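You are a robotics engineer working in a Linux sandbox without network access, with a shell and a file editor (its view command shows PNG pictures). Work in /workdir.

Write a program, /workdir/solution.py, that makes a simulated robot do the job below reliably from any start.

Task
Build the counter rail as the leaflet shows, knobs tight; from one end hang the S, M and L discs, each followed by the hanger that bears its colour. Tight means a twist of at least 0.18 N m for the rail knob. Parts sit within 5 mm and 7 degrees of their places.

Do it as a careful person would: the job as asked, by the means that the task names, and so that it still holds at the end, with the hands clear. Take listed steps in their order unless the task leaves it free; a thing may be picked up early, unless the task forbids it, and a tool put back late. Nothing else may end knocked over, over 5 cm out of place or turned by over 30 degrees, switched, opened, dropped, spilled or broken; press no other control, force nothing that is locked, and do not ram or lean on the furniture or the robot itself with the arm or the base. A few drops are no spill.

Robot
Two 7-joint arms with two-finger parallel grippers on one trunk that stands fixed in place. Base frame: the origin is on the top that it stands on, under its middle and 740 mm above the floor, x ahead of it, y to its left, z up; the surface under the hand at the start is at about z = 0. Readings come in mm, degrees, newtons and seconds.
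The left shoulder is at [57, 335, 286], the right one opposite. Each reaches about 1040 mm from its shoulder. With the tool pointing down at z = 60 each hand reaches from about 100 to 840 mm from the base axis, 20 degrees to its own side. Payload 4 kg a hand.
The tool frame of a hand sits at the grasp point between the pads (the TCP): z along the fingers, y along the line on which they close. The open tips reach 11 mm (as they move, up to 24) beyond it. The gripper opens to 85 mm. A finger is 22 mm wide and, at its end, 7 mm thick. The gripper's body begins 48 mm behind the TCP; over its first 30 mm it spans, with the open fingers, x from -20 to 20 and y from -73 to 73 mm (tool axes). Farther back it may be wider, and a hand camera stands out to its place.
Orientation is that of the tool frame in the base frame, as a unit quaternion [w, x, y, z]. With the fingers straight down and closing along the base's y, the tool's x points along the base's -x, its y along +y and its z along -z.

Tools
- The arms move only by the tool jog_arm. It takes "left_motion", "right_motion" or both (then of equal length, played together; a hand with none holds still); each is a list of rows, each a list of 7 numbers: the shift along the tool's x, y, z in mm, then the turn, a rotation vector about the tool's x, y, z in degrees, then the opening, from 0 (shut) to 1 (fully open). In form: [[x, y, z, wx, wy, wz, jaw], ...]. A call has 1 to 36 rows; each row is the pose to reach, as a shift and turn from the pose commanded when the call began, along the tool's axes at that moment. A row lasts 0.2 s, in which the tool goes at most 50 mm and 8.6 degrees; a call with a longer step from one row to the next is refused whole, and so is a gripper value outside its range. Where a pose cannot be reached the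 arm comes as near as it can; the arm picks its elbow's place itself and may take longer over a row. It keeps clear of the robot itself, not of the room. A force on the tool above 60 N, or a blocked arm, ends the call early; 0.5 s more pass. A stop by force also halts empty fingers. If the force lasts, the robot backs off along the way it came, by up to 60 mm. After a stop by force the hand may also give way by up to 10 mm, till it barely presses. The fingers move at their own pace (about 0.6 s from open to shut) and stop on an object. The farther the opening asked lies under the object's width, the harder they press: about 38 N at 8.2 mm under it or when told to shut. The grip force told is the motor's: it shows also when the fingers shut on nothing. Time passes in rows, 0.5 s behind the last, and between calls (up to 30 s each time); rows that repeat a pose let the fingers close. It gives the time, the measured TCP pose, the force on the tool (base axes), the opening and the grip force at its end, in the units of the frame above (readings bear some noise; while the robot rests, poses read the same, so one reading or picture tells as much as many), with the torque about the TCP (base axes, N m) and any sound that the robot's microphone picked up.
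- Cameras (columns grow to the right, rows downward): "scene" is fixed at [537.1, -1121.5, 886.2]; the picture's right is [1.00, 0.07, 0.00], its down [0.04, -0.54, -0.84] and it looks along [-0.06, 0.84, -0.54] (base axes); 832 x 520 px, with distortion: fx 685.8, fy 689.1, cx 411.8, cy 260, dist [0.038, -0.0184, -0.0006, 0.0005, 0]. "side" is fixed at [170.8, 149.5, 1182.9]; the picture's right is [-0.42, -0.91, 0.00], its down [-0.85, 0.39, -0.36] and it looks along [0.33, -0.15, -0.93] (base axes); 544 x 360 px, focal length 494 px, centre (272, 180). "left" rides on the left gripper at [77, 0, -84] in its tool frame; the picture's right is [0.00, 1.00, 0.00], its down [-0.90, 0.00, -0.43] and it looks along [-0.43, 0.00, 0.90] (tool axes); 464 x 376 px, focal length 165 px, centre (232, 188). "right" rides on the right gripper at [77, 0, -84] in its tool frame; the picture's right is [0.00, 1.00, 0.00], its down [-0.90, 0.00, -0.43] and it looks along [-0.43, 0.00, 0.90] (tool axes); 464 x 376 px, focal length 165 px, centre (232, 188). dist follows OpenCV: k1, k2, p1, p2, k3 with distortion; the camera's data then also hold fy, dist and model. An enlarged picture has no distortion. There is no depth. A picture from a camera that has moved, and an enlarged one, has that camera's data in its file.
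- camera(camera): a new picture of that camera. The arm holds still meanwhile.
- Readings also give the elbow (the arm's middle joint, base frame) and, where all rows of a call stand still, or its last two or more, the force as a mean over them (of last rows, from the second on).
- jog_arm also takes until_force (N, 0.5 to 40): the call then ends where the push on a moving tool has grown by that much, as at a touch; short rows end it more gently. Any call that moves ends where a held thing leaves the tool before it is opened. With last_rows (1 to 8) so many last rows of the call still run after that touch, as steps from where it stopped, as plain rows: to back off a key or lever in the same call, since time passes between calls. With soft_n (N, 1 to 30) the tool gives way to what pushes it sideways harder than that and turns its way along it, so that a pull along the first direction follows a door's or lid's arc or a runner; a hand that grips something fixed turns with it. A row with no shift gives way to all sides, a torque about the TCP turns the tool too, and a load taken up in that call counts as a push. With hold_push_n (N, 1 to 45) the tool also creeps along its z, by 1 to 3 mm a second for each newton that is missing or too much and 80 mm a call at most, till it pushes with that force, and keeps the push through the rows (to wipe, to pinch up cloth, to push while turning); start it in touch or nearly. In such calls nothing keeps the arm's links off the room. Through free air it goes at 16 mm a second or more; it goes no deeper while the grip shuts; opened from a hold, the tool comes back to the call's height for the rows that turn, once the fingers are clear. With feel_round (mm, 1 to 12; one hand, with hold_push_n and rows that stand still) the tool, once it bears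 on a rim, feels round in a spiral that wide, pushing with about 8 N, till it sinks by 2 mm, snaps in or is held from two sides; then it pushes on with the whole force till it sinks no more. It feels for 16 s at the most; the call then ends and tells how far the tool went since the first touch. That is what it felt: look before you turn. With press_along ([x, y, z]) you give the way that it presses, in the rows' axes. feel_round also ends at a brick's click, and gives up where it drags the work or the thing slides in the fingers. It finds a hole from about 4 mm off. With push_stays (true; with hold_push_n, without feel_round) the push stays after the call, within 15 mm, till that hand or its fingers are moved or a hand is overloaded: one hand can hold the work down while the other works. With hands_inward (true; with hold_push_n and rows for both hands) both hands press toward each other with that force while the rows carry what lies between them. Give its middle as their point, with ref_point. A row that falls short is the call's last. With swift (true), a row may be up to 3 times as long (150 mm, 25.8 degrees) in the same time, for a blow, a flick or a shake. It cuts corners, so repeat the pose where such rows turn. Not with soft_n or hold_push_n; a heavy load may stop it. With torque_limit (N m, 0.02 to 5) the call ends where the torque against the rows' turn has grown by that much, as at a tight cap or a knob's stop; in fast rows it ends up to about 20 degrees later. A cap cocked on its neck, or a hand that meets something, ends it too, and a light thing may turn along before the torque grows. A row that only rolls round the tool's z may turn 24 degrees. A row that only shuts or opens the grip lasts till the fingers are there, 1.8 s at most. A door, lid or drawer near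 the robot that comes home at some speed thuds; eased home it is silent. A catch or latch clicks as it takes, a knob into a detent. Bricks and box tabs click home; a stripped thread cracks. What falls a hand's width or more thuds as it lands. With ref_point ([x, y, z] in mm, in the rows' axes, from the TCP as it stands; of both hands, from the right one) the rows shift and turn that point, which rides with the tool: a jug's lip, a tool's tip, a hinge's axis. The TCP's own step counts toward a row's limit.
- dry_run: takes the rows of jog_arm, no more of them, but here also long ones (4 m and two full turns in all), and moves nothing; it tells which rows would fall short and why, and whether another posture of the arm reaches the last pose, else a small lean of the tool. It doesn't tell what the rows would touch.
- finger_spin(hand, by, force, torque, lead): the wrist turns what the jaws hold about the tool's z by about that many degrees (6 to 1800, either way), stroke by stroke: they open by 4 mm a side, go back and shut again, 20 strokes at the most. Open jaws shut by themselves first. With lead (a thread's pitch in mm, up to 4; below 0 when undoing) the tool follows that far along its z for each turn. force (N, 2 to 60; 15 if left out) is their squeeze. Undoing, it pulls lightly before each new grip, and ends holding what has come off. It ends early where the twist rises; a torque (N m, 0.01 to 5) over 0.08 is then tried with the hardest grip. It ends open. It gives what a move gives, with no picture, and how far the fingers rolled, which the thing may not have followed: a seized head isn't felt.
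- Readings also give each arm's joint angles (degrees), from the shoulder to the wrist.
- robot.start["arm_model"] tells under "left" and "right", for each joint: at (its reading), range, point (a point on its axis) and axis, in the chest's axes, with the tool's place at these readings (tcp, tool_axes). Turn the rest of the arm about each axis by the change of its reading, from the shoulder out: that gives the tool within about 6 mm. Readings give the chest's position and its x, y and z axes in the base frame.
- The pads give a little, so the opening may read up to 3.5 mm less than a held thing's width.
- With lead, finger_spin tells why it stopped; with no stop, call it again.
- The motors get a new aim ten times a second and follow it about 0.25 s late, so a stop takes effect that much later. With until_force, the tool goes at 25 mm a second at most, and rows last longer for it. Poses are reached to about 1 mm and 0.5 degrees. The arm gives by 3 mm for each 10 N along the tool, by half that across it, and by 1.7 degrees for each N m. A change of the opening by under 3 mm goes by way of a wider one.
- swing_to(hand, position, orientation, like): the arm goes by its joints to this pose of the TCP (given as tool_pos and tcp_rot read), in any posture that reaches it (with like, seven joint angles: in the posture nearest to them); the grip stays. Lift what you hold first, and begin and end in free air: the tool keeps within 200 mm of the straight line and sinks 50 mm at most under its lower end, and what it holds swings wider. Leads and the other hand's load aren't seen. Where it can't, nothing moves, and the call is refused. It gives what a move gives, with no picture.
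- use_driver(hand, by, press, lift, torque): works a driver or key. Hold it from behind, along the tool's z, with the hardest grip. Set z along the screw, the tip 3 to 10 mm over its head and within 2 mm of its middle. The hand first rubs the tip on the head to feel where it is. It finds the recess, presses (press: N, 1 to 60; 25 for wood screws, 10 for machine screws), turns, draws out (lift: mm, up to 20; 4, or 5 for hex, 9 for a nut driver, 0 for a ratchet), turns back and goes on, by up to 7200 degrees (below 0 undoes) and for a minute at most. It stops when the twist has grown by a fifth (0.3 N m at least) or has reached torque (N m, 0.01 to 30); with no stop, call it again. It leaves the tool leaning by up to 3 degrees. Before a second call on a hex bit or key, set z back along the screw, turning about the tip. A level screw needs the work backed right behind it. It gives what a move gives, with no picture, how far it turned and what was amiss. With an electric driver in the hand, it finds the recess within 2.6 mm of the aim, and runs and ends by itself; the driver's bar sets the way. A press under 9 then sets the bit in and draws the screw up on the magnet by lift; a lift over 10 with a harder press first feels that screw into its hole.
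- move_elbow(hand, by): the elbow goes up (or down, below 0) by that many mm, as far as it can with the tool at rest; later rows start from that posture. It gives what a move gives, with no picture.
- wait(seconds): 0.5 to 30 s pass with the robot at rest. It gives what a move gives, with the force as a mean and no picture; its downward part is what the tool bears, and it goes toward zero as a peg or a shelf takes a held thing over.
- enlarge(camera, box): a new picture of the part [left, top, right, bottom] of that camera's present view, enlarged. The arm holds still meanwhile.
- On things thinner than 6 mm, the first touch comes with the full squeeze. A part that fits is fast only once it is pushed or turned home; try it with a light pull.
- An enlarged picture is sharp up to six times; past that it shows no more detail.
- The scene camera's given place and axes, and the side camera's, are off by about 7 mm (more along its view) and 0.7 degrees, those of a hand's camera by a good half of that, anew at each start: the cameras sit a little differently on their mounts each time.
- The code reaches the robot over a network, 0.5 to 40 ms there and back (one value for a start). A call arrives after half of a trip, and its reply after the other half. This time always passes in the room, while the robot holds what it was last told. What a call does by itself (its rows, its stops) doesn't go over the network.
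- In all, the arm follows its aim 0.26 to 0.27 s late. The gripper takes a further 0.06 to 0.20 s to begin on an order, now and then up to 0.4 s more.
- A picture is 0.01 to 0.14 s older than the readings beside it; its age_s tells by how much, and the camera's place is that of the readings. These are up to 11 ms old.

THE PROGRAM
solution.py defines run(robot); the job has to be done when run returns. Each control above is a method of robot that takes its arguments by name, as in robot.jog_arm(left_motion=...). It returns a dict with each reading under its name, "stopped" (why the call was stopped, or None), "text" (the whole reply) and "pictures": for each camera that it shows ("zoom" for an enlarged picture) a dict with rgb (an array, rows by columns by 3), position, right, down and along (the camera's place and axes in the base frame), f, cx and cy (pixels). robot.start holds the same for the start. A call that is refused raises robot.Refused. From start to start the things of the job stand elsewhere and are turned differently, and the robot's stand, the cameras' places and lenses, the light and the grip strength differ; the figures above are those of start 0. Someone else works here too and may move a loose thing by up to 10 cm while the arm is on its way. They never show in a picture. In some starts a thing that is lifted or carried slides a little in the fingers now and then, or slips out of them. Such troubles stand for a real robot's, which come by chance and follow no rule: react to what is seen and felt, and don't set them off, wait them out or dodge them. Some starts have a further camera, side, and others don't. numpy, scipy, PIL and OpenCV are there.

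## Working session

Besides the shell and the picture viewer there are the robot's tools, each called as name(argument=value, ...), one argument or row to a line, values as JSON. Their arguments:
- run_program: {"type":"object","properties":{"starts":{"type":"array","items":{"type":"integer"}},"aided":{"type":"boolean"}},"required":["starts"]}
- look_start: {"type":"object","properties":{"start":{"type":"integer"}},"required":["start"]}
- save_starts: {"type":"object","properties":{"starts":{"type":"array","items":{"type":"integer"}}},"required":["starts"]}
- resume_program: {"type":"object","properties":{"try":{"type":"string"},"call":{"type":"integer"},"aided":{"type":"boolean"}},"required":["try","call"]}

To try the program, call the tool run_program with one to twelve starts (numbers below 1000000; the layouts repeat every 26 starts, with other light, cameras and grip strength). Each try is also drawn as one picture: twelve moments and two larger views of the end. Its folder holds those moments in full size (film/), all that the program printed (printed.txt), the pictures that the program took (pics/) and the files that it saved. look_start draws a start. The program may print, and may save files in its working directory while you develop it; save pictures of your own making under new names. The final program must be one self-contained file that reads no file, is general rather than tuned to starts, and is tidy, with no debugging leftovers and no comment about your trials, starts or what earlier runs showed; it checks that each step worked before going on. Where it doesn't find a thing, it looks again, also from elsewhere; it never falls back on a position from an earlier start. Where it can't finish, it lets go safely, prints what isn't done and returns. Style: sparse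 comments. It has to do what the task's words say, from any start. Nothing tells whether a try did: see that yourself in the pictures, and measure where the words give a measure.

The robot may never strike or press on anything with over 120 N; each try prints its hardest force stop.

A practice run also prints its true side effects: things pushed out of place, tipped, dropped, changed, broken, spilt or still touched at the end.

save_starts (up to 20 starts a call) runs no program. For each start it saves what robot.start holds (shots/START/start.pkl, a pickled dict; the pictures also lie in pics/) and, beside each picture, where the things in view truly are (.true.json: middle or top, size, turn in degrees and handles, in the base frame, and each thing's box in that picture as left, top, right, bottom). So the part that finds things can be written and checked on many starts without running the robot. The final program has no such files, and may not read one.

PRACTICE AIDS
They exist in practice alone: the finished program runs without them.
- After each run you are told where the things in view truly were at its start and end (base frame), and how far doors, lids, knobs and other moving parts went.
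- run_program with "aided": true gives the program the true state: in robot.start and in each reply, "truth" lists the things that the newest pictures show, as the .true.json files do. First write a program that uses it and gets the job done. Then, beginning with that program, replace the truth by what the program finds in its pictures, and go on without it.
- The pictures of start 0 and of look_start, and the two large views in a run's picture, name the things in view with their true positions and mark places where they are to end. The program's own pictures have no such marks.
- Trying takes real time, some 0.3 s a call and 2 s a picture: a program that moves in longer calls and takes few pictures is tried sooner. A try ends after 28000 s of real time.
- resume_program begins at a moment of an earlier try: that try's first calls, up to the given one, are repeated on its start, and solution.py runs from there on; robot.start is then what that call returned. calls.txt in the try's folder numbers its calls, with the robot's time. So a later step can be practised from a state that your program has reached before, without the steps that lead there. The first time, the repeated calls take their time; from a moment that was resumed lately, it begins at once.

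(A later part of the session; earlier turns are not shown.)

```bash
cd /workdir; sed -n 330,660p src/e_job.py
```

```text
            if angle(tools[-1][:3, 2], -UP) < 70:
                options.append((max(map(self.left.strain, [*map(self.left.drawn_in, tools[:-6]), *tools[-6:]])), seat, tools))
        return next((seat for strain, seat, tools in sorted(options, key=lambda option: option[0])
                     if strain < np.inf and all(room.free(tool, part.grasps[0].width + 10, margin) for tool in tools)), None)

    # Picking up and regrasping

    def wishes(self, part):
        """(hand, grasps, test of a grasp), those first that leave the fewest regrasps before the part can be mounted."""
        room, every = self.room(self.left, part, alone=True), part.grasps + part.spare

        @functools.cache
        def mountable(grasp):
            return self.best_seat(part, inv(grasp.tool), room, 1) is not None

        def passable(grasp):
            return part not in self.knobs and any(agree(grasp, last) and mountable(last) for last in part.grasps)

        wishes = [(self.left, part.grasps, mountable), (self.right, every, passable), (self.left, every, bool), (self.right, every, bool)]
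        return [wish for wish in wishes if wish[0] is not part.hand]

    def opening(self, part, grasp, room):
        """How wide the fingers may be on their way to the grasp; None if they don't fit there."""
        tool = part.pose @ grasp.tool
        if part.hand and not agree(Grasp(inv(part.held), part.hand.holds, part.hand.holds + 12), grasp):
            return None
        return next((gap for gap in (grasp.gap, grasp.width + 8) if room.free(tool, grasp.width + 1, -0.5)
                     and all(room.free(tool @ shift(z=-back), gap, min(back / 8 - 0.5, 3)) for back in (0, 20, 45, HOVER))), None)

    def choose(self, part):
        """The best (hand, grasp, opening) for taking the part."""
        for hand, grasps, suits in self.wishes(part):
            options, room = [], self.room(hand, alone=not part.hand)
            for grasp in grasps:
                tool = part.pose @ grasp.tool
                lean, failures = angle(tool[:3, 2], -UP), sum(norm(between(tool, other)) < 12 for other in part.failed)
                if lean < (105 if part.hand else 72) and failures < 2:
                    strain = max(hand.strain(tool), hand.strain(hand.drawn_in(tool @ shift(z=-HOVER))))
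                    options.append((grasp.cost + strain + 30 * failures + lean ** 2 / (400 if part.hand else 100), grasp))
            for cost, grasp in sorted(options, key=lambda option: option[0]):
                gap = self.opening(part, grasp, room) if cost < np.inf else None
                if gap and suits(grasp):
                    return hand, grasp, gap
        return None, None, None

    def pick(self, part):
        """Takes the part from where it lies, or from the other hand; tells whether there was a grasp for that."""
        giver = part.hand
        for _ in range(5):
            hand, grasp, gap = self.choose(part)
            if hand is None:
                return False
            note('choose', part, hand.name, part.pose @ grasp.tool, grasp.width, grasp.cost)
            part.failed.append(part.pose @ grasp.tool)
            if not giver:
                self.park(hand.other)
            self.go(hand, part.pose @ grasp.tool @ shift(z=-HOVER), gap)
            hand.rest()
            if self.spot(part, (4, 4, 4 if giver else 1.5, 3, 3, 5)) < 5:
                tool = hand.drawn_in(part.pose @ grasp.tool)
                hand.swing(hand.drawn_in(tool @ shift(z=-HOVER)))
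                if hand.touch(tool, 8, speed=25):
                    if norm(hand.aim[:3, 3] - tool[:3, 3]) > 4:
                        raise Trouble('the fingers met something')
                    hand.move(hand.aim @ shift(z=-1))
                if self.spot(part, (1.5, 1.5, 0.3, 0.5, 0.5, 1), self.hands if giver else [hand], 2, hand.aim) < 2.5:
                    break
                hand.move(hand.aim @ shift(z=-HOVER))
            part.failed.pop()
        else:
            raise Trouble(f'the {part.name} does not keep still')
        pose, part.pose = part.pose, None
        hand.grip(grasp.width)
        part.pose, part.hand, part.grasp, part.held = pose, hand, grasp, inv(hand.pose()) @ pose
        part.held[1, 3] = inv(grasp.tool)[1, 3]
        part.failed.pop()
        part.patience = 4
        if giver:
            self.withdraw(giver, 12)
            self.park(giver)
        elif not self.on_stud(part):
            self.lift(part)
        return True

    def lift(self, part):
        """Lifts the part clear of its holder; where another part is over it, only to where it has most room."""
        others = cKDTree(np.vstack([apply(other.pose, other.shape.points) for other in self.parts if other is not part and other.pose is not None]))
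        gaps = {up: others.query(apply(shift(z=up) @ part.pose, part.shape.points))[0].min() for up in range(4, part.lift, 3)}
        lift = part.lift if min(list(gaps.values())[5:]) > 3 else max(list(gaps)[:4], key=lambda up: min(up, gaps[up]))
        if part.hand.touch(shift(z=lift) @ part.hand.aim, 12, speed=25):
            raise Trouble(f'the {part.name} is caught')

    def withdraw(self, hand, room):
        hand.open(hand.width() + room)
        hand.move(hand.aim @ shift(z=-HOVER))
        hand.rest()

    def release(self, part, room=14):
        hand, part.hand = part.hand, None
        part.pose = hand.pose() @ part.held
        self.withdraw(hand, room)

    def meeting(self, part, grasp):
        """The pose of the part, over the rail, that suits both the hand that holds it and the one that is to take it."""
        giver = part.hand
        tools = {giver: inv(part.held), giver.other: grasp.tool}
        facing = aligned(tools[self.right][:3, 2] - tools[self.left][:3, 2], [0, 1, 0]) @ shift(*-tools[giver][:3, 3])
        options = []
        for x, z, yaw, roll, pitch in itertools.product((0, -80), (340, 400, 450), (0, -30, 30), (0, -25, 25), range(0, 360, 30)):
            pose = shift(self.foot[0, 3] + x, 0, z) @ turn(z=yaw) @ turn(x=roll) @ turn(y=pitch) @ facing
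            leans = np.array([angle((pose @ tool)[:3, 2], -UP) for tool in tools.values()])
            if leans.max() < 100:
                strain = sum(hand.strain(pose @ tool @ shift(z=-back)) for hand, tool in tools.items() for back in (0, HOVER))
                options.append((strain + z / 10 + (leans ** 2).sum() / 400, pose))
        rooms, load = {hand: self.room(hand, part, alone=True) for hand in self.hands}, apply(part.held, part.shape.points)
        return next((pose for cost, pose in sorted(options, key=lambda option: option[0]) if cost < np.inf
                     and all(rooms[hand].free(pose @ tool, 85, 40, load[:None if hand is giver else 0]) for hand, tool in tools.items())), None)

    def offer(self, part):
        """Holds the part out so that the other hand can take it by a better grasp; tells whether there is one."""
        giver = part.hand
        self.park(giver.other)
        own = Grasp(inv(part.held), giver.holds, giver.holds + 18)
        for _, grasps, suits in self.wishes(part):
            for grasp in sorted(grasps, key=lambda grasp: grasp.cost):
                pose = self.meeting(part, grasp) if agree(own, grasp) and part.admits(grasp) and suits(grasp) else None
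                if pose is not None:
                    note('offer', part, giver.name, pose @ own.tool, pose @ grasp.tool)
                    self.go(giver, pose @ own.tool)
                    self.feel(part)
                    return True
        return False

    def free_place(self, part):
        """The hand's pose that sets the part on the board within easy reach; a knob as nearly upright as the hand can lean."""
        hand, room = part.hand, self.room(part.hand, part)
        load = apply(part.held, part.shape.points)
        wanted = placed(aligned(part.pose[:3, 2], UP) @ hand.aim if part in self.knobs else hand.aim, [0, 0, 0])
        axis, lean = unit(np.cross(wanted[:3, 2], -UP)), angle(wanted[:3, 2], -UP)
        spots = sorted(apply(self.foot, grid(range(-360, 361, 30), (-120, -100, -20, 100), [BOARD])), key=lambda spot: norm(spot - part.pose[:3, 3]))
        spots = [spot for spot in spots if not room.near(spot, 45) and self.left.strain(placed(down(self.left.bearing(shift(*spot)) + 180), spot + 120 * UP)) < np.inf]

        def fits(hand, tool):
            return all(room.free(T, part.grasp.gap, 3) and hand.strain(T) < 40 for T in (tool, tool @ shift(z=-HOVER)))

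        for picky, most, spot, yaw in itertools.product((True, False), (68, 58, 48, 30, 0), spots, sorted(range(-150, 181, 30), key=abs)):
            level = turn(z=yaw) @ turn(*axis * max(lean - most, 0)) @ wanted
            points = apply(level, load)
            tool = shift(*spot - [*points[:, :2].mean(0), points[:, 2].min()]) @ level
            again = shift(*spot + 14 * UP) @ turn(z=yaw + 180) @ turn(*axis * (lean - 45)) @ wanted @ shift(z=-20)
            if fits(hand, shift(z=4) @ tool) and (lean < most + 10 or not picky or any(fits(self.left, again @ turn(z=flip)) for flip in (0, 180))):
                if all(room.free(shift(z=up) @ tool, hand.holds, 3, load) for up in (4, 40, 100, 160)):
                    note('put', part, tool @ part.held, lean, most)
                    return tool
        raise NoWay('there is no free place')

    def put_down(self, part):
        """Sets the part on a free place or, failing that, on what is under it."""
        hand = part.hand
        try:
            tool = self.free_place(part)
            self.go(hand, shift(z=30) @ tool)
        except NoWay:
            tool = at_height(hand.aim, 40)
        hand.touch(shift(z=-6) @ tool, 3, speed=20)
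        self.release(part, 20)
        if part in self.knobs and angle(part.held[:3, 2], -UP) > 30:
            self.inspect(part, part.pose)

    # Mounting

    def lower(self, part, seat):
        """Lowers the part into its seat by feel, and tries a little to the side where it sticks."""
        hand, rng = self.left, np.random.default_rng(1)
        for attempt, aside in enumerate([(0, 0)] * 2 + [*arc(1.5, 0, 300, 6), *arc(2.8, 30, 330, 6)]):
            twist = rng.choice([-0.3, 0, 0.3]) * (attempt > 1)
            target = seat @ shift(*aside) @ turn(z=twist) @ inv(part.held)
            hand.move(at_height(target, hand.aim[2, 3]))
            hand.touch(shift(z=-5) @ target, part.push)
            gap = hand.pose()[2, 3] - target[2, 3]
            note('lower', part, hand.pose() @ part.held, attempt, gap)
            if -3.5 < gap < part.play:
                return
            hand.move(shift(z=7) @ hand.aim, speed=25)
            hand.swing(hand.aim)
            if attempt % 4 == 0:
                self.feel(part)
        if part in self.knobs:
            self.put_down(part)
            part.pose = None
        raise Trouble(f'the {part.name} does not go in')

    def tighten(self, knob):
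        hand = self.left
        for _ in range(2):
            hand.play([hand.aim @ knob.held @ turn(z=-10 * k) @ inv(knob.held) for k in range(1, 16)], hold_push_n=4)
        knob.held = inv(hand.pose()) @ placed(hand.pose() @ knob.held, [*self.seat(knob)[:2, 3], (hand.pose() @ knob.held)[2, 3]])
        for _ in range(6):
            reply = hand.call('finger_spin', hand=hand.name, by=1800, lead=1.0, force=20, torque=0.28)
            hand.aim, hand.holds, hand.jaw = hand.pose(), None, hand.width()
            note('spin', knob, hand.aim @ knob.held, reply['text'].splitlines()[-1][-110:])
            if 'rose to the torque asked for' in reply['text']:
                self.tight.add(knob)
                break

    def mount(self, part, seat):
        hand = self.left
        if part in self.knobs:
            part.held = placed(turn(y=180), part.held[:3, 3])
            seat = placed(turn(z=hand.bearing(seat) - 25), seat[:3, 3])
        way = [seat @ T for T in part.approach()]
        gaps = [norm(between(inv(seat) @ T, inv(seat) @ part.pose)[1:]) for T in way]
        if part in self.hangers and min(gaps) < 40 and abs((inv(self.foot) @ part.pose)[0, 3]) < SOCKETS[1]:
            way = way[np.argmin(gaps):]
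        else:
            self.go(hand, way[0] @ inv(part.held), lanes=part.lanes)
        if len(way) > 5:
            self.feel(part)
        for pose in way[:-4]:
            hand.move(pose @ inv(part.held), speed=90, spin=20)
        hand.swing(hand.aim)
        self.feel(part)
        if part in self.knobs:
            part.held = placed(turn(y=180), part.held[:3, 3])
        for pose in way[-4:]:
            if hand.touch(pose @ inv(part.held), 5, speed=20):
                note('touched', part, hand.pose() @ part.held)
        self.lower(part, seat)
        self.finish(part)

    def finish(self, part):
        if part in self.knobs:
            self.tighten(part)
        self.release(part)
        self.spot(part, (2, 2, 4, 3, 3, 4))

    def advance(self, part):
        """One step toward mounting the part, from whatever state it is in."""
        if not part.hand:
            if self.lost():
                return self.find_lost()
            if not self.pick(part):
                part.blocked += 1
                part.pose = None
                raise (Trouble if part.blocked < 3 else DeadEnd)(f'the {part.name} cannot be reached')
        part.patience -= 1
        if part.patience < 0:
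            return self.put_down(part)
        if self.on_stud(part) and part.hand is self.left and part.grasp in part.grasps:
            return self.finish(part)
        self.feel(part)
        if part.hand is self.left and part.grasp in part.grasps:
            seat = self.best_seat(part, part.held, self.room(self.left, part, alone=True), -4)
            if seat is not None:
                self.park(self.right)
                return self.mount(part, seat)
        if part in self.knobs or not (self.offer(part) and self.pick(part)):
            self.put_down(part)

    def recover(self):
        """Finds out which hand still holds its part, and opens the others a little."""
        for hand in self.hands:
            part = self.load(hand)
            if part and hand.jaw == 0 and hand.width() > 2:
                hand.holds = hand.width()
            else:
                if part:
                    part.hand = part.pose = None
                if hand.jaw == 0:
                    hand.open(hand.width() + 16)
            self.untangle(hand)

    def next_part(self):
        """The next part in the leaflet's order; within one of its steps, one that is out of reach may wait."""
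        waiting = [part for part in self.parts if not self.in_place(part)]
        return min((part for part in waiting if type(part) is type(waiting[0])), key=lambda part: (not part.hand, part.blocked), default=None)

    def build(self):
        self.find_kit()
        steps, checked = collections.Counter(), False
        while True:
            part = self.next_part()
            if part is None and checked:
                return
            steps[part] += 1
            if steps[part] > 14:
                raise DeadEnd('it does not get any further')
            try:
                self.recover()
                if part is None:
                    self.look_over(LEFT_STANDS[-3:])
                else:
                    self.advance(part)
                checked = part is None
            except Trouble as trouble:
                print(f'{part.name if part else "last look"}: {trouble}')

    def leave(self):
        """Sets down what a hand still holds, and takes the hands away."""
        if self.leaflet is None:
            return
        self.recover()
        for part in self.parts:
            if part.hand:
                part.pose = part.hand.pose() @ part.held
                self.put_down(part)
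        for hand in self.hands:
            self.park(hand)


def run(robot):
    job = Job(robot)
    for stage in (job.build, job.leave):
        try:
            stage()
        except (Trouble, DeadEnd) as trouble:
            print(f'Stopped, as {trouble}.')
    undone = [part.name for part in job.parts if not job.in_place(part)] + ['hangers'] * (not job.hangers)
    print('Not done: ' + ', '.join(undone) if undone else 'The rail is built and hung.')
```

```bash
cd /workdir; cat dev/rep2.py dev/rp.sh dev/trace.py dev/drop3.py dev/cfg.py dev/ed.py mk.sh; ls runs 2>/dev/null | tail -3; ls
```

```text
# replay one advance() from a logged state on the mock, printing paths and clearances
import sys; ARGS=sys.argv[1:]; sys.argv=sys.argv[:1]+['x']
exec(open("/workdir/dev/rs.py").read().rsplit("if __name__",1)[0])
def load_state(run,t):
    G=Log(run); st=min(G.states,key=lambda s:abs(s['t']-t)); j,by=restore(G,st)
    j.tight={by[n] for n in st['tight']}
    for h,d in zip(j.hands,st['hands']):
        h.aim,h.jaw,h.holds=d['aim'],d['jaw'],d['holds']; h.init=0; setpose(h,h.aim); h.readings[f'{h.name}_gripper_width']=h.holds or h.jaw
    for name,station,pose,held,hand,_ in st['parts']:
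        by[name].held=held; by[name].hand=hand and getattr(j,hand); by[name].station=station
        if hand: by[name].grasp=min(by[name].grasps+by[name].spare,key=lambda g:norm(between(g.tool,inv(held))))
        if pose is not None and pose[2,3]<-500: by[name].pose=pose
    return G,j,by,st
_p=Hand.play
def pl(h,poses,**o):
    p=J.load(h); room=J.room(h,p)
    if len(poses)>1 and norm(poses[0]-poses[-1])>1e-6:
        L=[room.tree.query(apply(T@p.held,p.shape.points))[0].min() if p else 99 for T in spaced([h.aim]+poses,5)]
        A=[room.tree.query(dense([h.shoulder,*h.forearm(T)],20))[0].min() for T in poses]
        H=[room.tree.query(apply(T,hand_points(round(h.holds or h.jaw))))[0].min() for T in poses]
        P=np.array([(inv(J.foot)@T)[:3,3] for T in poses]).round().astype(int)
        print('  ',h.name,len(poses),' '.join(f'{x},{y},{z}' for x,y,z in P[::max(len(P)//4,1)]),P[-1],'load %.0f hand %.0f arm %.0f'%(min(L or [99]),min(H),min(A)),o)
    return _p(h,poses,**o)
Hand.play=pl
if __name__=='__main__':
    G,J,by,st=load_state(ARGS[0],float(ARGS[1])); p=by[ARGS[2]]; print(st['t'])
    for _ in range(int(ARGS[3]) if len(ARGS)>3 else 1):
        NOTES.clear()
        try: J.advance(p)
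        except (Trouble,DeadEnd) as e: print('TROUBLE',e)
        print(story())
        if J.in_place(p): break
awk -v b=${2:-0} -v c=${3:-99999} '$1+0>0{t=$1} t>=b&&t<=c' runs/$1/printed.txt | grep -v -E '^$|^ +[0-9]+ (still|seek|letters|spin'"${4}"')' | sed -E 's/ +/ /g; s/(-?[0-9]+)\.[0-9]? /\1 /g; s/the part slipped in the fingers/slip/; s/\[ /[/g; s/ pics.*//' | cut -c1-110 | uniq


import pickle, traceback, time
np.set_printoptions(suppress=True, precision=1, linewidth=220)
LOG, JOB, PICS = [], [], open('pics.bin', 'wb')
_init, _view, _run = Job.__init__, View.__init__, run
def __init(self, robot): _init(self, robot); JOB.append(self)
def __view(self, picture, hands, owner=None):
    _view(self, picture, hands, owner); self.n = len(LOG)
    at = PICS.tell(); pickle.dump(picture['rgb'], PICS); PICS.flush()
    LOG.append(dict(at=at, pic={k: v for k, v in picture.items() if k != 'rgb'}, hand=owner and owner.name, tools={h.name: (h.pose(), float(h.read('gripper_width'))) for h in hands}, t=hands[0].readings['t'], truth=hands[0].readings.get('truth')))
Job.__init__, View.__init__ = __init, __view
NOTES = []
def note(what, part, *rest):
    job = JOB[0]; out = []
    for r in rest:
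        if isinstance(r, np.ndarray) and r.shape == (4, 4): out.append(between(np.eye(4), inv(job.foot) @ r))
        elif isinstance(r, list): out.append(f'pics {r[0].n}-{r[-1].n}' if r else 'no pics')
        elif isinstance(r, (float, np.floating)): out.append(f'{r:.2f}')
        else: out.append(r)
    NOTES.append((what, getattr(part, 'name', None), [[v.n for v in r] if isinstance(r, list) else r for r in rest], len(LOG)))
    print(f"{job.readings['t']:6.0f} {what:7s}", getattr(part, 'name', part), *out)
STATES = []
def state(job):
    return dict(t=job.readings['t'], foot=job.foot, holders=job.holders, leaflet=job.leaflet, tight=[p.name for p in job.tight],
                parts=[(p.name, p.station, p.pose, p.held, p.hand and p.hand.name, None) for p in job.parts],
                hands=[{k: getattr(h, k) for k in ('aim', 'jaw', 'mount', 'holds', 'balance', 'posture')} for h in job.hands])
_advance = Job.advance
_call = Hand.call
def __call(self, control, **a):
    if control == 'move_elbow': print(f"{self.readings['t']:6.0f} elbow", self.name, self.read('joint angles').round(), end=' ')
    r = _call(self, control, **a)
    if control == 'move_elbow': print(self.read('joint angles').round())
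    if 'out of reach' in r['text'] and control != 'move_elbow' or 'blocked' in r['text']: print(f"{self.readings['t']:6.0f} SHORT", self.name, between(np.eye(4), inv(JOB[0].foot if JOB[0].foot is not None else np.eye(4)) @ self.pose()).round(), self.read('joint angles').round())
    return r
Hand.call = __call
def __advance(self, part):
    STATES.append(pickle.loads(pickle.dumps(state(self)))); return _advance(self, part)
Job.advance = __advance
def run(robot):
    try: _run(robot)
    except Exception: print(traceback.format_exc())
    finally:
        job = JOB[0]
        pickle.dump(dict(log=LOG, notes=NOTES, states=STATES, foot=job.foot, mounts={h.name: (h.mount, h.balance) for h in job.hands}), open('log.pkl', 'wb'))
        print('RSS', __import__('resource').getrusage(0).ru_maxrss // 1024, 'CPU', int(time.process_time()))
        print('END', job.readings['t'], [p.name for p in job.parts if not job.in_place(p)], '\n' * 2500)

import random, sys
ARM = {'rows': None, 'todo': None}
_play = Hand.play
def __play(self, poses, **options):
    if ARM['rows'] is not None and self.holds:
        if ARM['rows'] < len(poses):
            n, ARM['rows'] = ARM['rows'], None
            if n > 12: _play(self, poses[:n - 12], **options); poses, n = poses[n - 12:], 12
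            rows = [[*between(np.eye(4), inv(self.aim) @ T).tolist(), (0 if k < n else (self.holds + 6) / 85)] for k, T in enumerate((poses + poses[-1:] * 4)[:n + 4])]
            self.call('jog_arm', **{f'{self.name}_motion': rows}); self.aim = poses[:n + 4][-1]
            print(f"{self.readings['t']:6.0f} FORCED DROP at", between(np.eye(4), inv(JOB[0].foot) @ poses[min(n + 1, len(poses) - 1)] @ JOB[0].load(self).held)[:3])
            poses = poses[n + 4:][:10] or [self.aim]; poses = poses + poses[-1:] * (5 - len(poses))
        else:
            ARM['rows'] -= len(poses)
    return _play(self, poses, **options)
Hand.play = __play
_go = Job.go
def __go(self, hand, goal, jaw=None, lanes=()):
    part = self.load(hand)
    if ARM['todo'] is None and self.hangers:
        ARM['rng'] = random.Random(str(self.left.posture) + str(self.right.posture) + SALT); ARM['todo'] = [self.parts[k] for k in WHICH(ARM['rng'])]
    if part and part in ARM['todo'] and (part not in self.knobs or goal[2, 3] > 150):
        ARM['todo'].remove(part); ARM['rows'] = ARM['rng'].randint(0, {Hanger: 44, Disc: 29, Bar: 18}.get(type(part), 45 if part is self.knobs[0] else 30 if part is self.uprights[0] else 14 if part in self.uprights else 24))
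    _go(self, hand, goal, jaw, lanes)
Job.go = __go
def tighten(self, knob): self.tight.add(knob)
Job.tighten = tighten; Knob.seated = 234.5; Knob.play = 3
_in_place, _adv2, COUNT = Job.in_place, Job.advance, collections.Counter()
def in_place(self, part): return (part in SKIPPED or self.parts.index(part) > LAST and bool(self.hangers) and IN_BUILD()) or _in_place(self, part)
def IN_BUILD():
    f = sys._getframe(2)
    return f.f_code.co_name == 'build' or f.f_back.f_code.co_name == 'build' and f.f_code.co_name == '<genexpr>'
SKIPPED = set()
Job.in_place = in_place
def adv(self, part):
    COUNT[part] += 1
    if self.readings['t'] > CAP: raise DeadEnd('time cap')
    try:
        if COUNT[part] > 9: raise DeadEnd('steps')
        _adv2(self, part)
    except DeadEnd as e:
        print('GAVE UP', part.name, e)
        lost = self.lost() or [part]
        if part.hand or any(p not in (*self.discs, *self.hangers, *self.knobs) for p in lost): raise
        for p in lost:
            SKIPPED.add(p); p.pose = shift(z=-900) if p.pose is None else p.pose
Job.advance = adv
_res = Job.look_over
def res(self, stands):
    n, skipped = len(LOG), {p: p.pose for p in SKIPPED}
    if len(stands) < 4: return []
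    if self.readings['t'] > CAP or COUNT[self.readings['t'] // 1e9, tuple(self.lost())] > 1: raise DeadEnd('searches')
    COUNT[0, tuple(self.lost())] += 1
    for p in SKIPPED: p.sure = -1
    try: return _res(self, stands)
    finally:
        seen = {}
        for e in LOG[n:]:
            for t in e['truth'] or []: seen[t['name'], tuple(np.round(np.array(t['centre']) / 15))] = t
        for t in seen.values():
            if any(k in t['name'] for k in ('knob', 'disc', 'upright', 'bar', 'hanger')) and not (t['tilt'] < 5 and any(p.pose is not None and norm((p.pose[:3, 3] - t['centre'])[:2]) < 6 for p in self.parts)):
                note('TRUTH', None, t['name'], apply(inv(self.foot), t['centre']), 'yaw', wrap(t['yaw'] - 45.), 'tilt', t['tilt'], n)
Job.look_over = res

SALT, LAST, CAP = 'd', 10, 2300
def WHICH(rng): return rng.sample([5, 6, 7], 2) + rng.sample([8, 9, 10], 2)
def sub(f,a,b):
    f='/workdir/src/'+f+'.py' if '/' not in f else f
    s=open(f).read(); assert s.count(a)==1,(f,a,s.count(a)); open(f,'w').write(s.replace(a,b))
cd /workdir; cat src/a_base.py src/b_shapes.py src/b_sight.py src/b_survey.py src/c_hand.py src/d_parts.py src/e_job.py "$@" > solution.py; python -c "import ast;exec(open('solution.py').read())" && wc -l solution.py
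038_start209
038_start210
038_start211
dev
mk.sh
pics
pics.bin
runs
shots
solution.py
src
src_v1
src_v2
src_v3
start0
survey.py
```

```bash
cd /workdir; sh dev/rp.sh 038_start210 600 1500 '|guess|elbow' | head -80; ls runs/038_start210 runs/038_start210/film
```

```text
 603 choose second knob left [209 -99 39 -151 96 0.2] 27.60 0
 605 spot second knob [209 -99 25 0 0 -44.9] 0.76
 609 spot second knob [209 -98 25 0 0 -44.9] 0.65
 614 feel second knob [209 -100 54 0 0 -44.9] 0.71
 630 feel second knob [189 -0 248 -0 -0 -85.8] 0.67
 634 lower second knob [190 -0 234 -0 -0 -85.8] 0 5.81
 815 spot second knob [189 -1 228 0 0 143.1] 0.74
 815 choose yellow disc left [385 -16 80 123 -124 6.5] 4 6.00
 820 spot yellow disc [384 -20 47 -0 0 180 ] 0.76
 824 spot yellow disc [384 -20 47 -0 0 180 ] 0.67
 830 feel yellow disc [385 -19 96 -0 -0 179.4] 0.66
yellow disc: slip
 881 foot None [-0 -0 -0 0 -0 -0 ] 0.43
 881 leaflet None [-37 190 0 -0 -0 -1.7] 0.56
 904 inspect green disc [276 -20 47 3 -0 179.9] 0.38
 943 inspect yellow disc [256 0 44 -42 -0 -174.7] 0.62
yellow disc: the yellow disc cannot be reached
 992 foot None [-0 -0 -0 0 -0 -0 ] 0.44
 992 leaflet None [-37 190 0 -0 -0 -1.7] 0.56
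 1038 inspect yellow disc [256 0 44 -0 27 0.3] 0.63
green disc: the green disc cannot be reached
 1088 foot None [-0 -0 -0 0 -0 -0 ] 0.44
 1088 leaflet None [-37 190 0 -0 -0 -1.8] 0.55
 1124 inspect green disc [276 -20 47 3 0 179.8] 0.48
 1124 choose red disc left [329 -19 81 -127 127 -0.2] 4 0.00
 1134 spot red disc [329 -20 47 -0 0 0.1] 0.73
 1138 spot red disc [329 -19 47 -0 0 0.3] 0.63
 1143 feel red disc [329 -20 97 0 0 -0.4] 0.66
 1152 feel red disc [74 -1 262 -0 -0 -0.4] 0.65
 1160 lower red disc [74 -1 207 -0 -0 0.1] 0 5.39
 1164 spot red disc [74 -1 202 -0 -0 0.5] 0.65
yellow disc: the yellow disc cannot be reached
 1211 foot None [-0 -0 -0 0 -0 -0 ] 0.44
 1211 leaflet None [-37 190 0 -0 -0 -1.7] 0.55
 1255 inspect yellow disc [255 1 44 -0 27 0.2] 0.64
green disc: the green disc cannot be reached
 1303 foot None [-0 -0 -0 0 -0 0 ] 0.43
 1303 leaflet None [-37 191 0 -0 -0 -1.7] 0.56
 1340 inspect green disc [276 -20 47 2 -5 179.4] 0.47
Stopped, as the yellow disc cannot be reached.
Not done: yellow disc, green disc, yellow hanger, green hanger, red hanger
RSS 350 CPU 201
END 1355 ['yellow disc', 'green disc', 'yellow hanger', 'green hanger', 'red hanger'] 
runs/038_start210:
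calls.txt
film
film.png
log.pkl
pics
pics.bin
printed.txt
solution.py

runs/038_start210/film:
00_0s.png
01_34s.png
02_64s.png
03_135s.png
04_181s.png
05_225s.png
06_303s.png
07_513s.png
08_638s.png
09_861s.png
10_1131s.png
11_1355s.png
```

```bash
cd /workdir; sh dev/rp.sh 038_start202 700 1500 '|guess' | head -90; cat dev/rs.py | head -80
```

```text
 790 spot second knob [190 -0 229 1 0 117.8] 0.77
 798 choose yellow disc left [384 -20 80 -127 127 -0 ] 4 0.00
 798 elbow right [88 -52 97 81 -8 84 87.] [108 -31 151 80 -39 99 117.]
 806 spot yellow disc [385 -19 47 0 -0 -0.1] 0.74
 810 spot yellow disc [385 -19 47 0 -0 -0.1] 0.65
 816 feel yellow disc [384 -18 97 0 -0 -0.3] 0.66
yellow disc: slip
 828 elbow right [88 -52 97 81 -9 84 87.] [107 -31 150 80 -38 99 116.]
 877 foot None [-0 -0 -0 0 0 -0 ] 0.47
 877 leaflet None [72 207 0 -0 -0 6.2] 0.56
 910 inspect yellow disc [355 -15 47 0 0 179.9] 0.52
 918 choose yellow disc left [355 -15 81 127 -127 0.1] 4 0.00
 919 elbow right [88 -52 97 81 -8 84 87.] [108 -31 151 80 -39 99 116.]
 925 spot yellow disc [355 -15 47 0 0 180 ] 0.79
 930 spot yellow disc [355 -15 47 -0 -0 -179.9] 0.61
 935 feel yellow disc [355 -15 97 -0 0 179.8] 0.64
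 946 feel yellow disc [-125 -0 263 -0 -1 179.9] 0.67
 954 lower yellow disc [-126 -0 206 0 -0 179.9] 0 4.26
 958 spot yellow disc [-126 -0 202 -0 -0 179.9] 0.67
 965 choose green disc left [274 -23 81 -124 123 5.8] 4 6.00
 966 elbow right [88 -52 97 81 -8 84 87.] [107 -31 150 80 -39 99 116.]
 980 spot green disc [275 -19 47 -0 -0 -0.3] 0.64
 984 spot green disc [274 -19 47 -0 -0 -0.1] 0.69
 990 feel green disc [275 -19 97 0 -0 -0.3] 0.68
 1003 feel green disc [-26 -1 256 -0 -0 -0.1] 0.63
 1011 lower green disc [-25 -0 202 -0 -0 -0.1] 0 0.86
 1016 spot green disc [-25 -0 202 -0 -0 -0.1] 0.67
 1022 choose red disc left [329 -20 81 126 -126 -0.9] 4 0.00
 1023 elbow right [88 -52 97 81 -9 84 86.] [108 -31 151 80 -39 100 116.]
 1032 spot red disc [329 -19 47 0 0 0 ] 0.64
 1036 spot red disc [329 -19 47 0 0 0.3] 0.63
 1042 feel red disc [328 -19 98 0 0 -0.1] 0.66
red disc: slip
 1054 elbow right [88 -52 97 81 -9 84 87.] [108 -31 151 81 -39 99 117.]
 1101 foot None [-0 -0 -0 0 0 0 ] 0.43
 1101 leaflet None [72 207 0 -0 -0 6.2] 0.55
 1142 inspect red disc [296 -14 47 -0 0 -0.2] 0.54
 1150 choose red disc left [296 -14 81 127 -127 0 ] 4 0.00
 1151 elbow right [88 -52 97 81 -8 84 87.] [108 -31 151 80 -39 99 116.]
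 1160 spot red disc [296 -14 47 0 -0 -0.4] 0.66
 1164 spot red disc [296 -13 47 0 -0 -0.3] 0.65
 1169 feel red disc [297 -14 97 0 -0 -0.5] 0.64
 1178 feel red disc [74 -0 262 0 -0 -0.2] 0.65
 1186 lower red disc [74 -0 205 0 -0 -0.2] 0 3.58
 1190 spot red disc [74 0 201 0 -0 -0.1] 0.67
 1197 choose yellow hanger left [-334 9 155 112 -112 25.4] 6 0.00
 1198 elbow right [88 -52 97 81 -8 84 87.] [108 -31 151 80 -39 99 117.]
 1206 spot yellow hanger [-332 -20 139 -0 1 0.1] 0.65
 1212 spot yellow hanger [-332 -19 139 -0 1 0 ] 0.77
 1218 feel yellow hanger [-332 -19 210 -0 1 0 ] 0.65
 1229 feel yellow hanger [-74 91 334 38 0 0 ] 0.75
 1236 feel yellow hanger [-76 18 273 35 0 0.1] 0.71
 1248 lower yellow hanger [-75 -0 191 -0 0 0 ] 0 0.28
 1252 spot yellow hanger [-75 0 191 1 0 0.1] 0.76
 1260 choose green hanger left [-389 9 155 112 -112 25.4] 6 0.00
 1260 elbow right [88 -52 97 81 -9 84 87.] [107 -31 151 81 -39 100 117.]
 1267 SHORT left [-378 42 227 113 -113 25.] [77 29 -19 91 38 48 -70.]
green hanger: left hand out of reach, approached as far as the arm can: row 2 (row 2: the arm would meet the o
 1274 choose green hanger left [-389 9 155 112 -112 25.4] 6 0.00
 1275 elbow right [88 -52 97 81 -9 84 87.] [102 -33 140 81 -35 96 112.]
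 1279 SHORT left [-379 42 221 113 -113 25.] [78 30 -18 91 38 48 -71.]
green hanger: left hand out of reach, approached as far as the arm can: row 1 (row 1: the arm would meet the o
 1286 choose green hanger right [-381 -48 82 115 -119 -62.9] 6 41.73
 1301 SHORT right [-345 -142 431 -134 84 32.] [115 -22 103 80 3 117 -33.]
green hanger: right hand out of reach, approached as far as the arm can: row 21 (row 21: joint 6 at its end (1
 1302 SHORT right [-345 -143 434 -134 84 31.] [115 -22 105 80 3 118 -31.]
 1308 choose green hanger right [-381 -48 82 -99 -96 2.7] 6 41.73
 1313 SHORT right [-345 -143 430 -122 -89 -13.] [115 -22 105 80 3 117 104.]
green hanger: right hand out of reach, approached as far as the arm can: row 16 (row 16: joint 6 at its end (1
 1314 SHORT right [-345 -144 435 -123 -90 -13.] [118 -17 116 80 -0 118 113.]
 1316 choose green hanger right [-389 -35 94 -94 95 48.9] 14 36
 1322 elbow right [99 -29 106 88 -12 117 -33.] [99 -29 106 88 -12 117 -33.]
 1324 elbow right [100 -33 97 93 -11 118 -59.] [100 -33 98 93 -11 117 -59.]
 1328 elbow right [112 -60 119 116 17 78 -54.] [136 -42 161 115 -4 76 -18.]
 1331 spot green hanger [-387 -19 138 0 1 -0.1] 0.60
 1336 spot green hanger [-387 -19 139 0 0 -0 ] 0.57
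 1342 feel green hanger [-387 -20 207 -0 1 -0.1] 0.64
 1342 offer green hanger right [-56 56 400 -73 95 46.6] [-48 88 467 102 -132 13.7]
 1352 feel green hanger [-54 64 442 11 -1 -14.9] 0.57
 1352 choose green hanger left [-47 88 464 102 -133 13.2] 6 0.00
 1361 spot green hanger [-54 63 441 10 -1 -15.2] 0.70
 1367 spot green hanger [-54 63 441 10 -1 -15.1] 0.67
 1378 elbow right [92 -44 101 81 -15 88 67.] [109 -27 145 81 -38 101 91.]
 1391 feel green hanger [-52 63 440 10 -1 -15.2] 0.70
 1393 elbow right [88 -52 97 81 -8 84 86.] [108 -31 151 80 -39 100 116.]
 1401 feel green hanger [24 91 337 37 0 -0 ] 0.75
 1407 feel green hanger [23 18 273 35 -0 0 ] 0.73
 1417 touched green hanger [25 -1 213 3 0 0 ]
 1418 lower green hanger [24 -2 213 -1 -0 -0 ] 0 21.46
 1421 feel green hanger [24 -0 214 0 0 0.1] 0.71
exec(open('/workdir/dev/mock.py').read().split("if __name__")[0].replace("Job.inspect=inspect",""))
def restore(G,st):
    j=make(0,0); j.foot=st['foot']; j.holders=st['holders'] if 'holders' in st else st['fixtures'][len(FOOT_BLOCK)+570:]; j.leaflet=st['leaflet'] if 'leaflet' in st else [shift(*t['centre'][:2],0)@turn(z=t['yaw'])@shift(y=-94) for e in G.log for t in e['truth'] if 'leaflet' in t['name']][0]
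    by={p.name:p for p in j.parts}
    for name,station,pose,held,hand,_ in st['parts']: by[name].pose=pose
    return j,by
def first(G):
    end=[n for w,_,_,n in G.notes if w=='seek'][0]
    idx=[i for i in range(end) if G.log[i]['pic']['f']<170 and G.log[i]['hand'] and G.log[i]['t']>5]
    S=Survey([G[k] for i in idx for k in(i,i+1)],G.F,INKS); S.erase(FOOT,G.F)
    for name,_,pose,*_ in G.states[0]['parts']:
        if pose is not None: S.erase(shape_of(name),pose)
    S.views=None; return S
def resurveys(G):
    i=[n for w,_,_,n in G.notes if w=='seek'][-1]; out=[]
    while i<len(G.log)-23:
        if G.log[i]['hand']=='right' and all(G.log[i+2*k]['pic']['f']<170 for k in range(12)): out.append(i); i+=24
        else: i+=1
    return out
if __name__=='__main__':
  for run in sys.argv[1:]:
    G=Log(run); B=first(G); seen=set()
    for n in resurveys(G):
        st=[s for s in G.states if s['t']<=G.log[n]['t']][-1]; j,by=restore(G,st)
        lost=j.lost()
        if not lost or (lost[0].name,run) in seen: continue
        seen.add((lost[0].name,run)); p=lost[0]; t=time.time()
        S=Survey([G[k] for k in range(n,n+24)],G.F,INKS); S.discount(B); S.erase(FOOT,G.F)
        for q in j.parts:
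            if q.pose is not None: S.erase(q.shape,q.pose)
        key={'yellow hanger':'small','green hanger':'medium','red hanger':'large'}.get(p.name, p.name.split()[0] if 'disc' in p.name else p.name.split()[-1])
        tr={tuple(np.round(np.array(x['centre'])/9)):x for e in G.log[n:n+24] for x in e['truth'] if key in x['name'] and ('disc' in x['name'])==('disc' in p.name)}
        tr=[x for x in tr.values() if not any(q.pose is not None and type(q) is type(p) and norm((apply(q.pose,(q.shape.points.min(0)+q.shape.points.max(0))/2)-x['centre']))<12 for q in j.parts)]
        g=sorted(j.guesses(S,p,p.stowed)+j.guesses(S,p),key=lambda g:-g[0])
        mid=(p.shape.points.min(0)+p.shape.points.max(0))/2
        print(run[4:],n,p.name,[(apply(inv(G.F),x['centre']).round().tolist(),x['tilt']) for x in tr[:1]],'|',' '.join(f"{1000*m:.0f}/{s:.2f}/{norm(apply(T,mid)-tr[0]['centre']) if tr else -1:.0f}" for m,s,T in g[:4]),f'{time.time()-t:.0f}s',flush=True)
```

View /workdir/runs/038_start210/film/11_1355s.png

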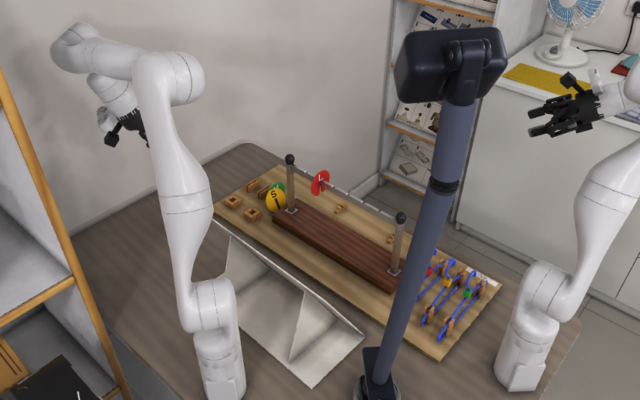

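```bash
cd /workdir; cat dev/mock.py; cat dev/show2.py; sh dev/rp.sh 038_start202 1417 1600 '|guess' | head -40; grep -n "" runs/038_start210/calls.txt | awk '{print}' | sed -n '1,3p'; grep -E " 83[0-9]\.| 84[0-9]\." runs/038_start210/calls.txt | cut -c1-200
```

```text
exec(open('/workdir/dev/off2.py').read())
import random
NOTES=[]
def note(w,p,*r): NOTES.append((w,p.name if p else None,r))
class Rob:
    class Refused(Exception): pass
    def __init__(s):
        s.start={'chest position':[0,0,286],'t':0,'pictures':{n:{'rgb':np.ones((376,464,3))} for n in('left','right')}}
        for n,y in(('left',500),('right',-200)): s.start.update({f'{n}_tool_pos':[420,y,340],f'{n}_tcp_rot':[0,0,1,0],f'{n}_joint angles':[0]*7,f'{n}_gripper_width':85,f'{n}_force':[0,0,0]})
WARN=[]
def setpose(h,T):
    h.readings[f'{h.name}_tool_pos']=T[:3,3]; h.readings[f'{h.name}_tcp_rot']=np.roll(Rotation.from_matrix(T[:3,:3]).as_quat(),1)
    tw,b,r=h.wrist_angles(T); old=-h.side*h.read('joint angles')[6]; r=old+wrap(r-old) if getattr(h,'init',0) else r; h.init=1
    h.readings[f'{h.name}_joint angles']=[0,10,0,0,0,50]+[-h.side*r]
    h.readings[f'{h.name}_elbow']=h.forearm(T)[0]
    L=norm(apply(T,[0,0,-WRIST])-h.shoulder)
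    if abs(r)>178 or b>120 or b<10 or tw>150 or L>715: WARN.append((h.name,int(tw),int(b),int(r),int(L)))
def play(h,poses,**o):
    for T in poses: setpose(h,T); h.aim=T; h.readings['t']+=.2
    if h.jaw: h.readings[f'{h.name}_gripper_width']=h.jaw
    return False
def grip(h,w): h.jaw=0.; h.holds=w; h.readings[f'{h.name}_gripper_width']=w
Hand.play=play; Hand.grip=grip; Hand.swing=lambda h,g,like=None: play(h,[g])
Job.spot=lambda s,p,*a,**k:0
def feel(s,p): p.pose=p.hand.pose()@p.held
Job.feel=feel; Job.tighten=lambda s,k:s.tight.add(k)
def lower(s,p,seat): s.left.move(seat@inv(p.held))
Job.lower=lower
def inspect(s,p,T): p.pose=T if p not in s.knobs or NOTES[-1][0]=='drag' else placed(np.eye(4),T[:3,3]) if angle(T[:3,2],UP)<28 else placed(aligned(UP,unit(T[:3,2]*[1,1,0])),[*T[:2,3],25])
Job.inspect=inspect
_go=Job.go
def go(s,h,g,jaw=None,lanes=()):
    n=len(WARN); a=h.aim; _go(s,h,g,jaw,lanes)
    if len(WARN)>n: WARN[n:]=[(w,'from',between(down(0),a).round().tolist(),'to',between(down(0),g).round().tolist()) for w in WARN[n:]]
Job.go=go
_rel=Job.release
def release(s,p,room=14):
    h=p.hand; lo=apply(h.aim@p.held,p.shape.points)[:,2].min()
    if lo<BOARD: h.move(shift(z=BOARD-lo)@h.aim)
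    _rel(s,p,room)
Job.release=release
def make(near,upto):
    j=Job(Rob()); F=j.foot=(shift(452.6,-.2) if near else shift(487.8,35.1))@turn(z=45)
    for d,x in zip(j.discs,NOTCHES[::2]): d.station=x
    j.hangers=[Hanger(d.colour,s,x) for d,s,x in zip(j.discs,(107,122,137),NOTCHES[1::2])]
    for p,xy in zip(j.parts,[(280,80),(370,80),(0,-130),(280,-125),(370,-125),(385,-20),(275,-20),(330,-20),(-334,-20),(-389,-20),(-279,-20)]): p.pose=F@shift(*xy,p.stowed)
    j.holders=np.vstack([apply(p.pose,p.holder) for p in j.parts]); j.leaflet=F@shift(5,165 if near else 190)
    for p in j.parts[:upto]:
        p.pose=F@shift(p.station,0,p.seated)
        if p in j.knobs: j.tight.add(p)
    for h,T in((j.left,LEFT_STANDS[-1]),(j.right,POSTS['right'])): h.aim=h.drawn_in(F@T); setpose(h,h.aim)
    return j
def rest(j,p,rng):
    room=j.room(j.left,p,True)
    while 1:
        R={Upright:lambda:turn(y=90)@turn(z=90*rng.randrange(4)),Bar:lambda:turn(x=rng.choice([90,180,270])),Knob:lambda:turn(x=rng.choice([90,120,153,180])),
           Disc:lambda:turn(y=rng.choice([90,-90])),Hanger:lambda:turn(y=rng.choice([90,-90]))}[type(p)]()
        yaw=rng.uniform(0,360) if p is not j.bar else rng.gauss(0,6)
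        T=j.foot@shift(rng.uniform(-400,400) if p in j.hangers else rng.uniform(-260,420),rng.uniform(-190,130))@turn(z=yaw)@R
        P=apply(T,p.shape.points); T[2,3]+=(room.ground(P)-P[:,2]).max(); P=apply(T,p.shape.points); L=apply(inv(j.foot),P)
        g=room.ground(P)
        if not room.near(P,1.5) and L[:,1].max()<140 and L[:,1].min()>-215 and (g==g.max()).mean()>.5: return T
def drive(j,p):
    for _ in range(9):
        if j.in_place(p): return 'ok'
        if p.pose is None:
            T=[r[0] for w,n,r in NOTES if w=='put'][-1]; p.pose=placed(np.eye(4),T[:3,3]) if angle(T[:3,2],UP)<28 else placed(aligned(UP,unit(T[:3,2]*[1,1,0])),[*T[:2,3],25])
        try: j.advance(p)
        except (Trouble,DeadEnd) as t: return str(t)
    return 'loop'
def story(): return ' '.join({'choose':lambda r:f'{r[0][0]}{r[2]:.0f}/{angle(r[1][:3,2],-UP):.0f}','offer':lambda r:'>','drag':lambda r:f'DRAG{norm(r[2]):.0f}','put':lambda r:f'put{r[1]:.0f}/{r[2]}'}[w](r) for w,n,r in NOTES if w in('choose','offer','put','drag'))
if __name__=='__main__':
    if sys.argv[1]=='nom':
        for near in(0,1):
            j=make(near,0)
            for p in j.parts:
                NOTES.clear(); WARN.clear(); t=time.time(); t0=j.readings['t']; r=drive(j,p); print(near,p.name,r,story(),f'{time.time()-t:.1f}s',int(j.readings['t']-t0),WARN[:1])
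    else:
        for k in eval(sys.argv[1]):
            for seed in range(int(sys.argv[2]),int(sys.argv[3])):
                rng=random.Random(seed*20+k); j=make(seed%3==0,k); p=j.parts[k]; p.pose=T=rest(j,p,rng)
                NOTES.clear(); WARN.clear(); t=time.time(); r=drive(j,p)
                print(k,seed,p.name,j and apply(inv(j.foot),apply(T,p.shape.points.mean(0))).round(),r,story(),f'{time.time()-t:.0f}s',WARN[len(WARN)//2:][:1] or '')
exec(open('/workdir/dev/off2.py').read())
ims=[]
for a in sys.argv[1:]:
    run,idx=a.split(':'); G=Log(run)
    for i in eval('['+idx+']'):
        items=[(shape_of(n),r[0]) for w,n,r,_ in G.notes if w in('spot','feel','inspect') and r[0] is not None and i in r[2]]
        ims.append(draw(G[i],items[:1],run[-3:]+' '+str(i)))
montage(ims,4,'pics/m.png',0.75)
 1417 touched green hanger [25 -1 213 3 0 0 ]
 1418 lower green hanger [24 -2 213 -1 -0 -0 ] 0 21.46
 1421 feel green hanger [24 -0 214 0 0 0.1] 0.71
 1425 lower green hanger [24 -0 212 0 0 0.1] 1 20.82
 1429 lower green hanger [26 -1 213 -0 0 0.2] 2 21.52
 1435 lower green hanger [24 -0 191 -0 0 0.2] 3 -0.38
 1439 spot green hanger [24 0 191 -0 0 -0 ] 0.77
 1447 choose red hanger left [-279 9 154 112 -112 25.5] 6 0.00
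 1448 elbow right [88 -52 97 81 -8 84 87.] [108 -31 151 81 -39 99 117.]
 1458 spot red hanger [-278 -20 139 -0 1 -0 ] 0.71
 1463 spot red hanger [-278 -19 139 -0 1 0 ] 0.80
 1469 feel red hanger [-278 -20 209 -0 1 0 ] 0.77
 1481 feel red hanger [123 90 335 38 0 0.2] 0.77
 1488 feel red hanger [124 18 273 35 -0 -0.2] 0.75
 1500 lower red hanger [124 -1 191 0 0 -0 ] 0 0.31
 1504 spot red hanger [124 -0 191 2 0 0.1] 0.78
 1513 elbow right [88 -52 97 81 -9 84 87.] [108 -31 152 81 -39 100 117.]
 1533 foot None [-0 -0 -0 0 -0 0 ] 0.29
 1547 elbow right [88 -52 97 81 -9 84 87.] [108 -31 151 80 -39 99 117.]
The rail is built and hung.
RSS 348 CPU 156
END 1550 [] 
1:1 0.9 s jog_arm
2:2 1.8 s jog_arm
3:3 4.1 s move_elbow
410 834.6 s jog_arm
411 836.2 s jog_arm
412 836.2 s camera
413 836.2 s enlarge
414 838.3 s jog_arm
415 839.0 s jog_arm
416 839.9 s jog_arm
417 840.0 s camera
418 840.0 s enlarge
419 842.2 s jog_arm
420 843.2 s jog_arm
421 843.2 s camera
422 843.2 s enlarge
423 845.3 s jog_arm
424 846.0 s jog_arm
425 847.0 s jog_arm
426 847.0 s camera
427 847.0 s enlarge
428 847.9 s jog_arm
429 849.3 s jog_arm
```

```bash
cd /workdir; export OMP_NUM_THREADS=1 OPENBLAS_NUM_THREADS=1; timeout 300 python dev/rep2.py 038_start202 1252 'green hanger' 1; grep -E "^[0-9]+ 12(5|6)[0-9]\." runs/038_start202/calls.txt | tr '\n' ';'; for s in 200 201 202 203 204 205 206 207 208 209 210 211; do echo $s $(grep -c elbow runs/038_start$s/printed.txt) $(grep END runs/038_start$s/printed.txt); done
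```

```text
1259.6
   left 9 -109,57,272 -176,53,272 -243,49,272 -310,45,272 -377,42,272 [-377   42  272] load 99 hand 26 arm 178 {}
   left 2 -377,42,245 -379,41,218 [-379   41  218] load 99 hand 53 arm 177 {}
   left 15 -379,39,214 -380,33,201 -380,26,189 -383,20,176 -385,13,163 [-387    9  155] load 99 hand 7 arm 171 {'until_force': 8}
   left 15 -386,9,160 -383,9,174 -381,8,188 -379,8,202 -378,8,216 [-377    8  225] load 0 hand 63 arm 171 {'until_force': 12}
   left 21 -376,8,240 -328,48,255 -307,65,352 -263,101,355 -210,127,315 [-210  127  315] load 21 hand 93 arm 175 {}
   left 16 -191,127,315 -113,127,325 -35,127,335 24,115,335 [ 24 102 367] load 26 hand 112 arm 174 {}
   left 3 24,90,361 24,77,355 24,64,348 [ 24  64 348] load 28 hand 103 arm 168 {}
   left 4 24,57,337 24,49,326 24,41,315 24,33,304 [ 24  33 304] load 17 hand 57 arm 164 {}
   left 8 24,31,300 24,28,293 24,25,286 24,22,278 [ 24  20 275] load 14 hand 36 arm 165 {'until_force': 5}
   left 6 24,20,271 24,20,267 24,19,263 24,19,259 24,19,255 24,19,251 [ 24  19 251] load 6 hand 13 arm 167 {'until_force': 5}
   left 7 24,20,248 24,21,245 24,22,242 24,23,240 24,24,237 24,25,234 24,26,231 [ 24  26 231] load 6 hand 5 arm 171 {'until_force': 5}
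   left 7 24,26,230 24,27,228 24,27,227 24,28,226 24,29,224 24,29,223 24,30,221 [ 24  30 221] load 8 hand 6 arm 177 {'until_force': 5}
   left 2 24,29,215 24,29,208 [ 24  29 208] load 1 hand 6 arm 179 {}
   left 6 24,34,218 24,39,229 24,44,239 24,49,250 24,54,260 24,59,271 [ 24  59 271] load 99 hand 7 arm 179 {}
l6/26
711 1250.9 s jog_arm;712 1251.9 s jog_arm;713 1251.9 s enlarge;714 1251.9 s enlarge;715 1251.9 s enlarge;716 1251.9 s enlarge;717 1256.3 s jog_arm;718 1257.0 s jog_arm;719 1259.6 s swing_to;720 1260.4 s jog_arm;721 1262.9 s move_elbow;722 1263.8 s jog_arm;723 1266.3 s jog_arm;724 1267.2 s jog_arm;200 0 END 1136.0 []
201 0 END 1013.9 []
202 27 END 1550.1 []
203 1 END 1526.4 []
204 0 END 1055.9 []
205 1 END 1137.6 []
206 0 END 1036.5 []
207 1 END 1130.8 []
208 1 END 1240.3 []
209 0 END 1033.7 []
210 1 END 1355.0 ['yellow disc', 'green disc', 'yellow hanger', 'green hanger', 'red hanger']
211 24 END 1318.4 []
```

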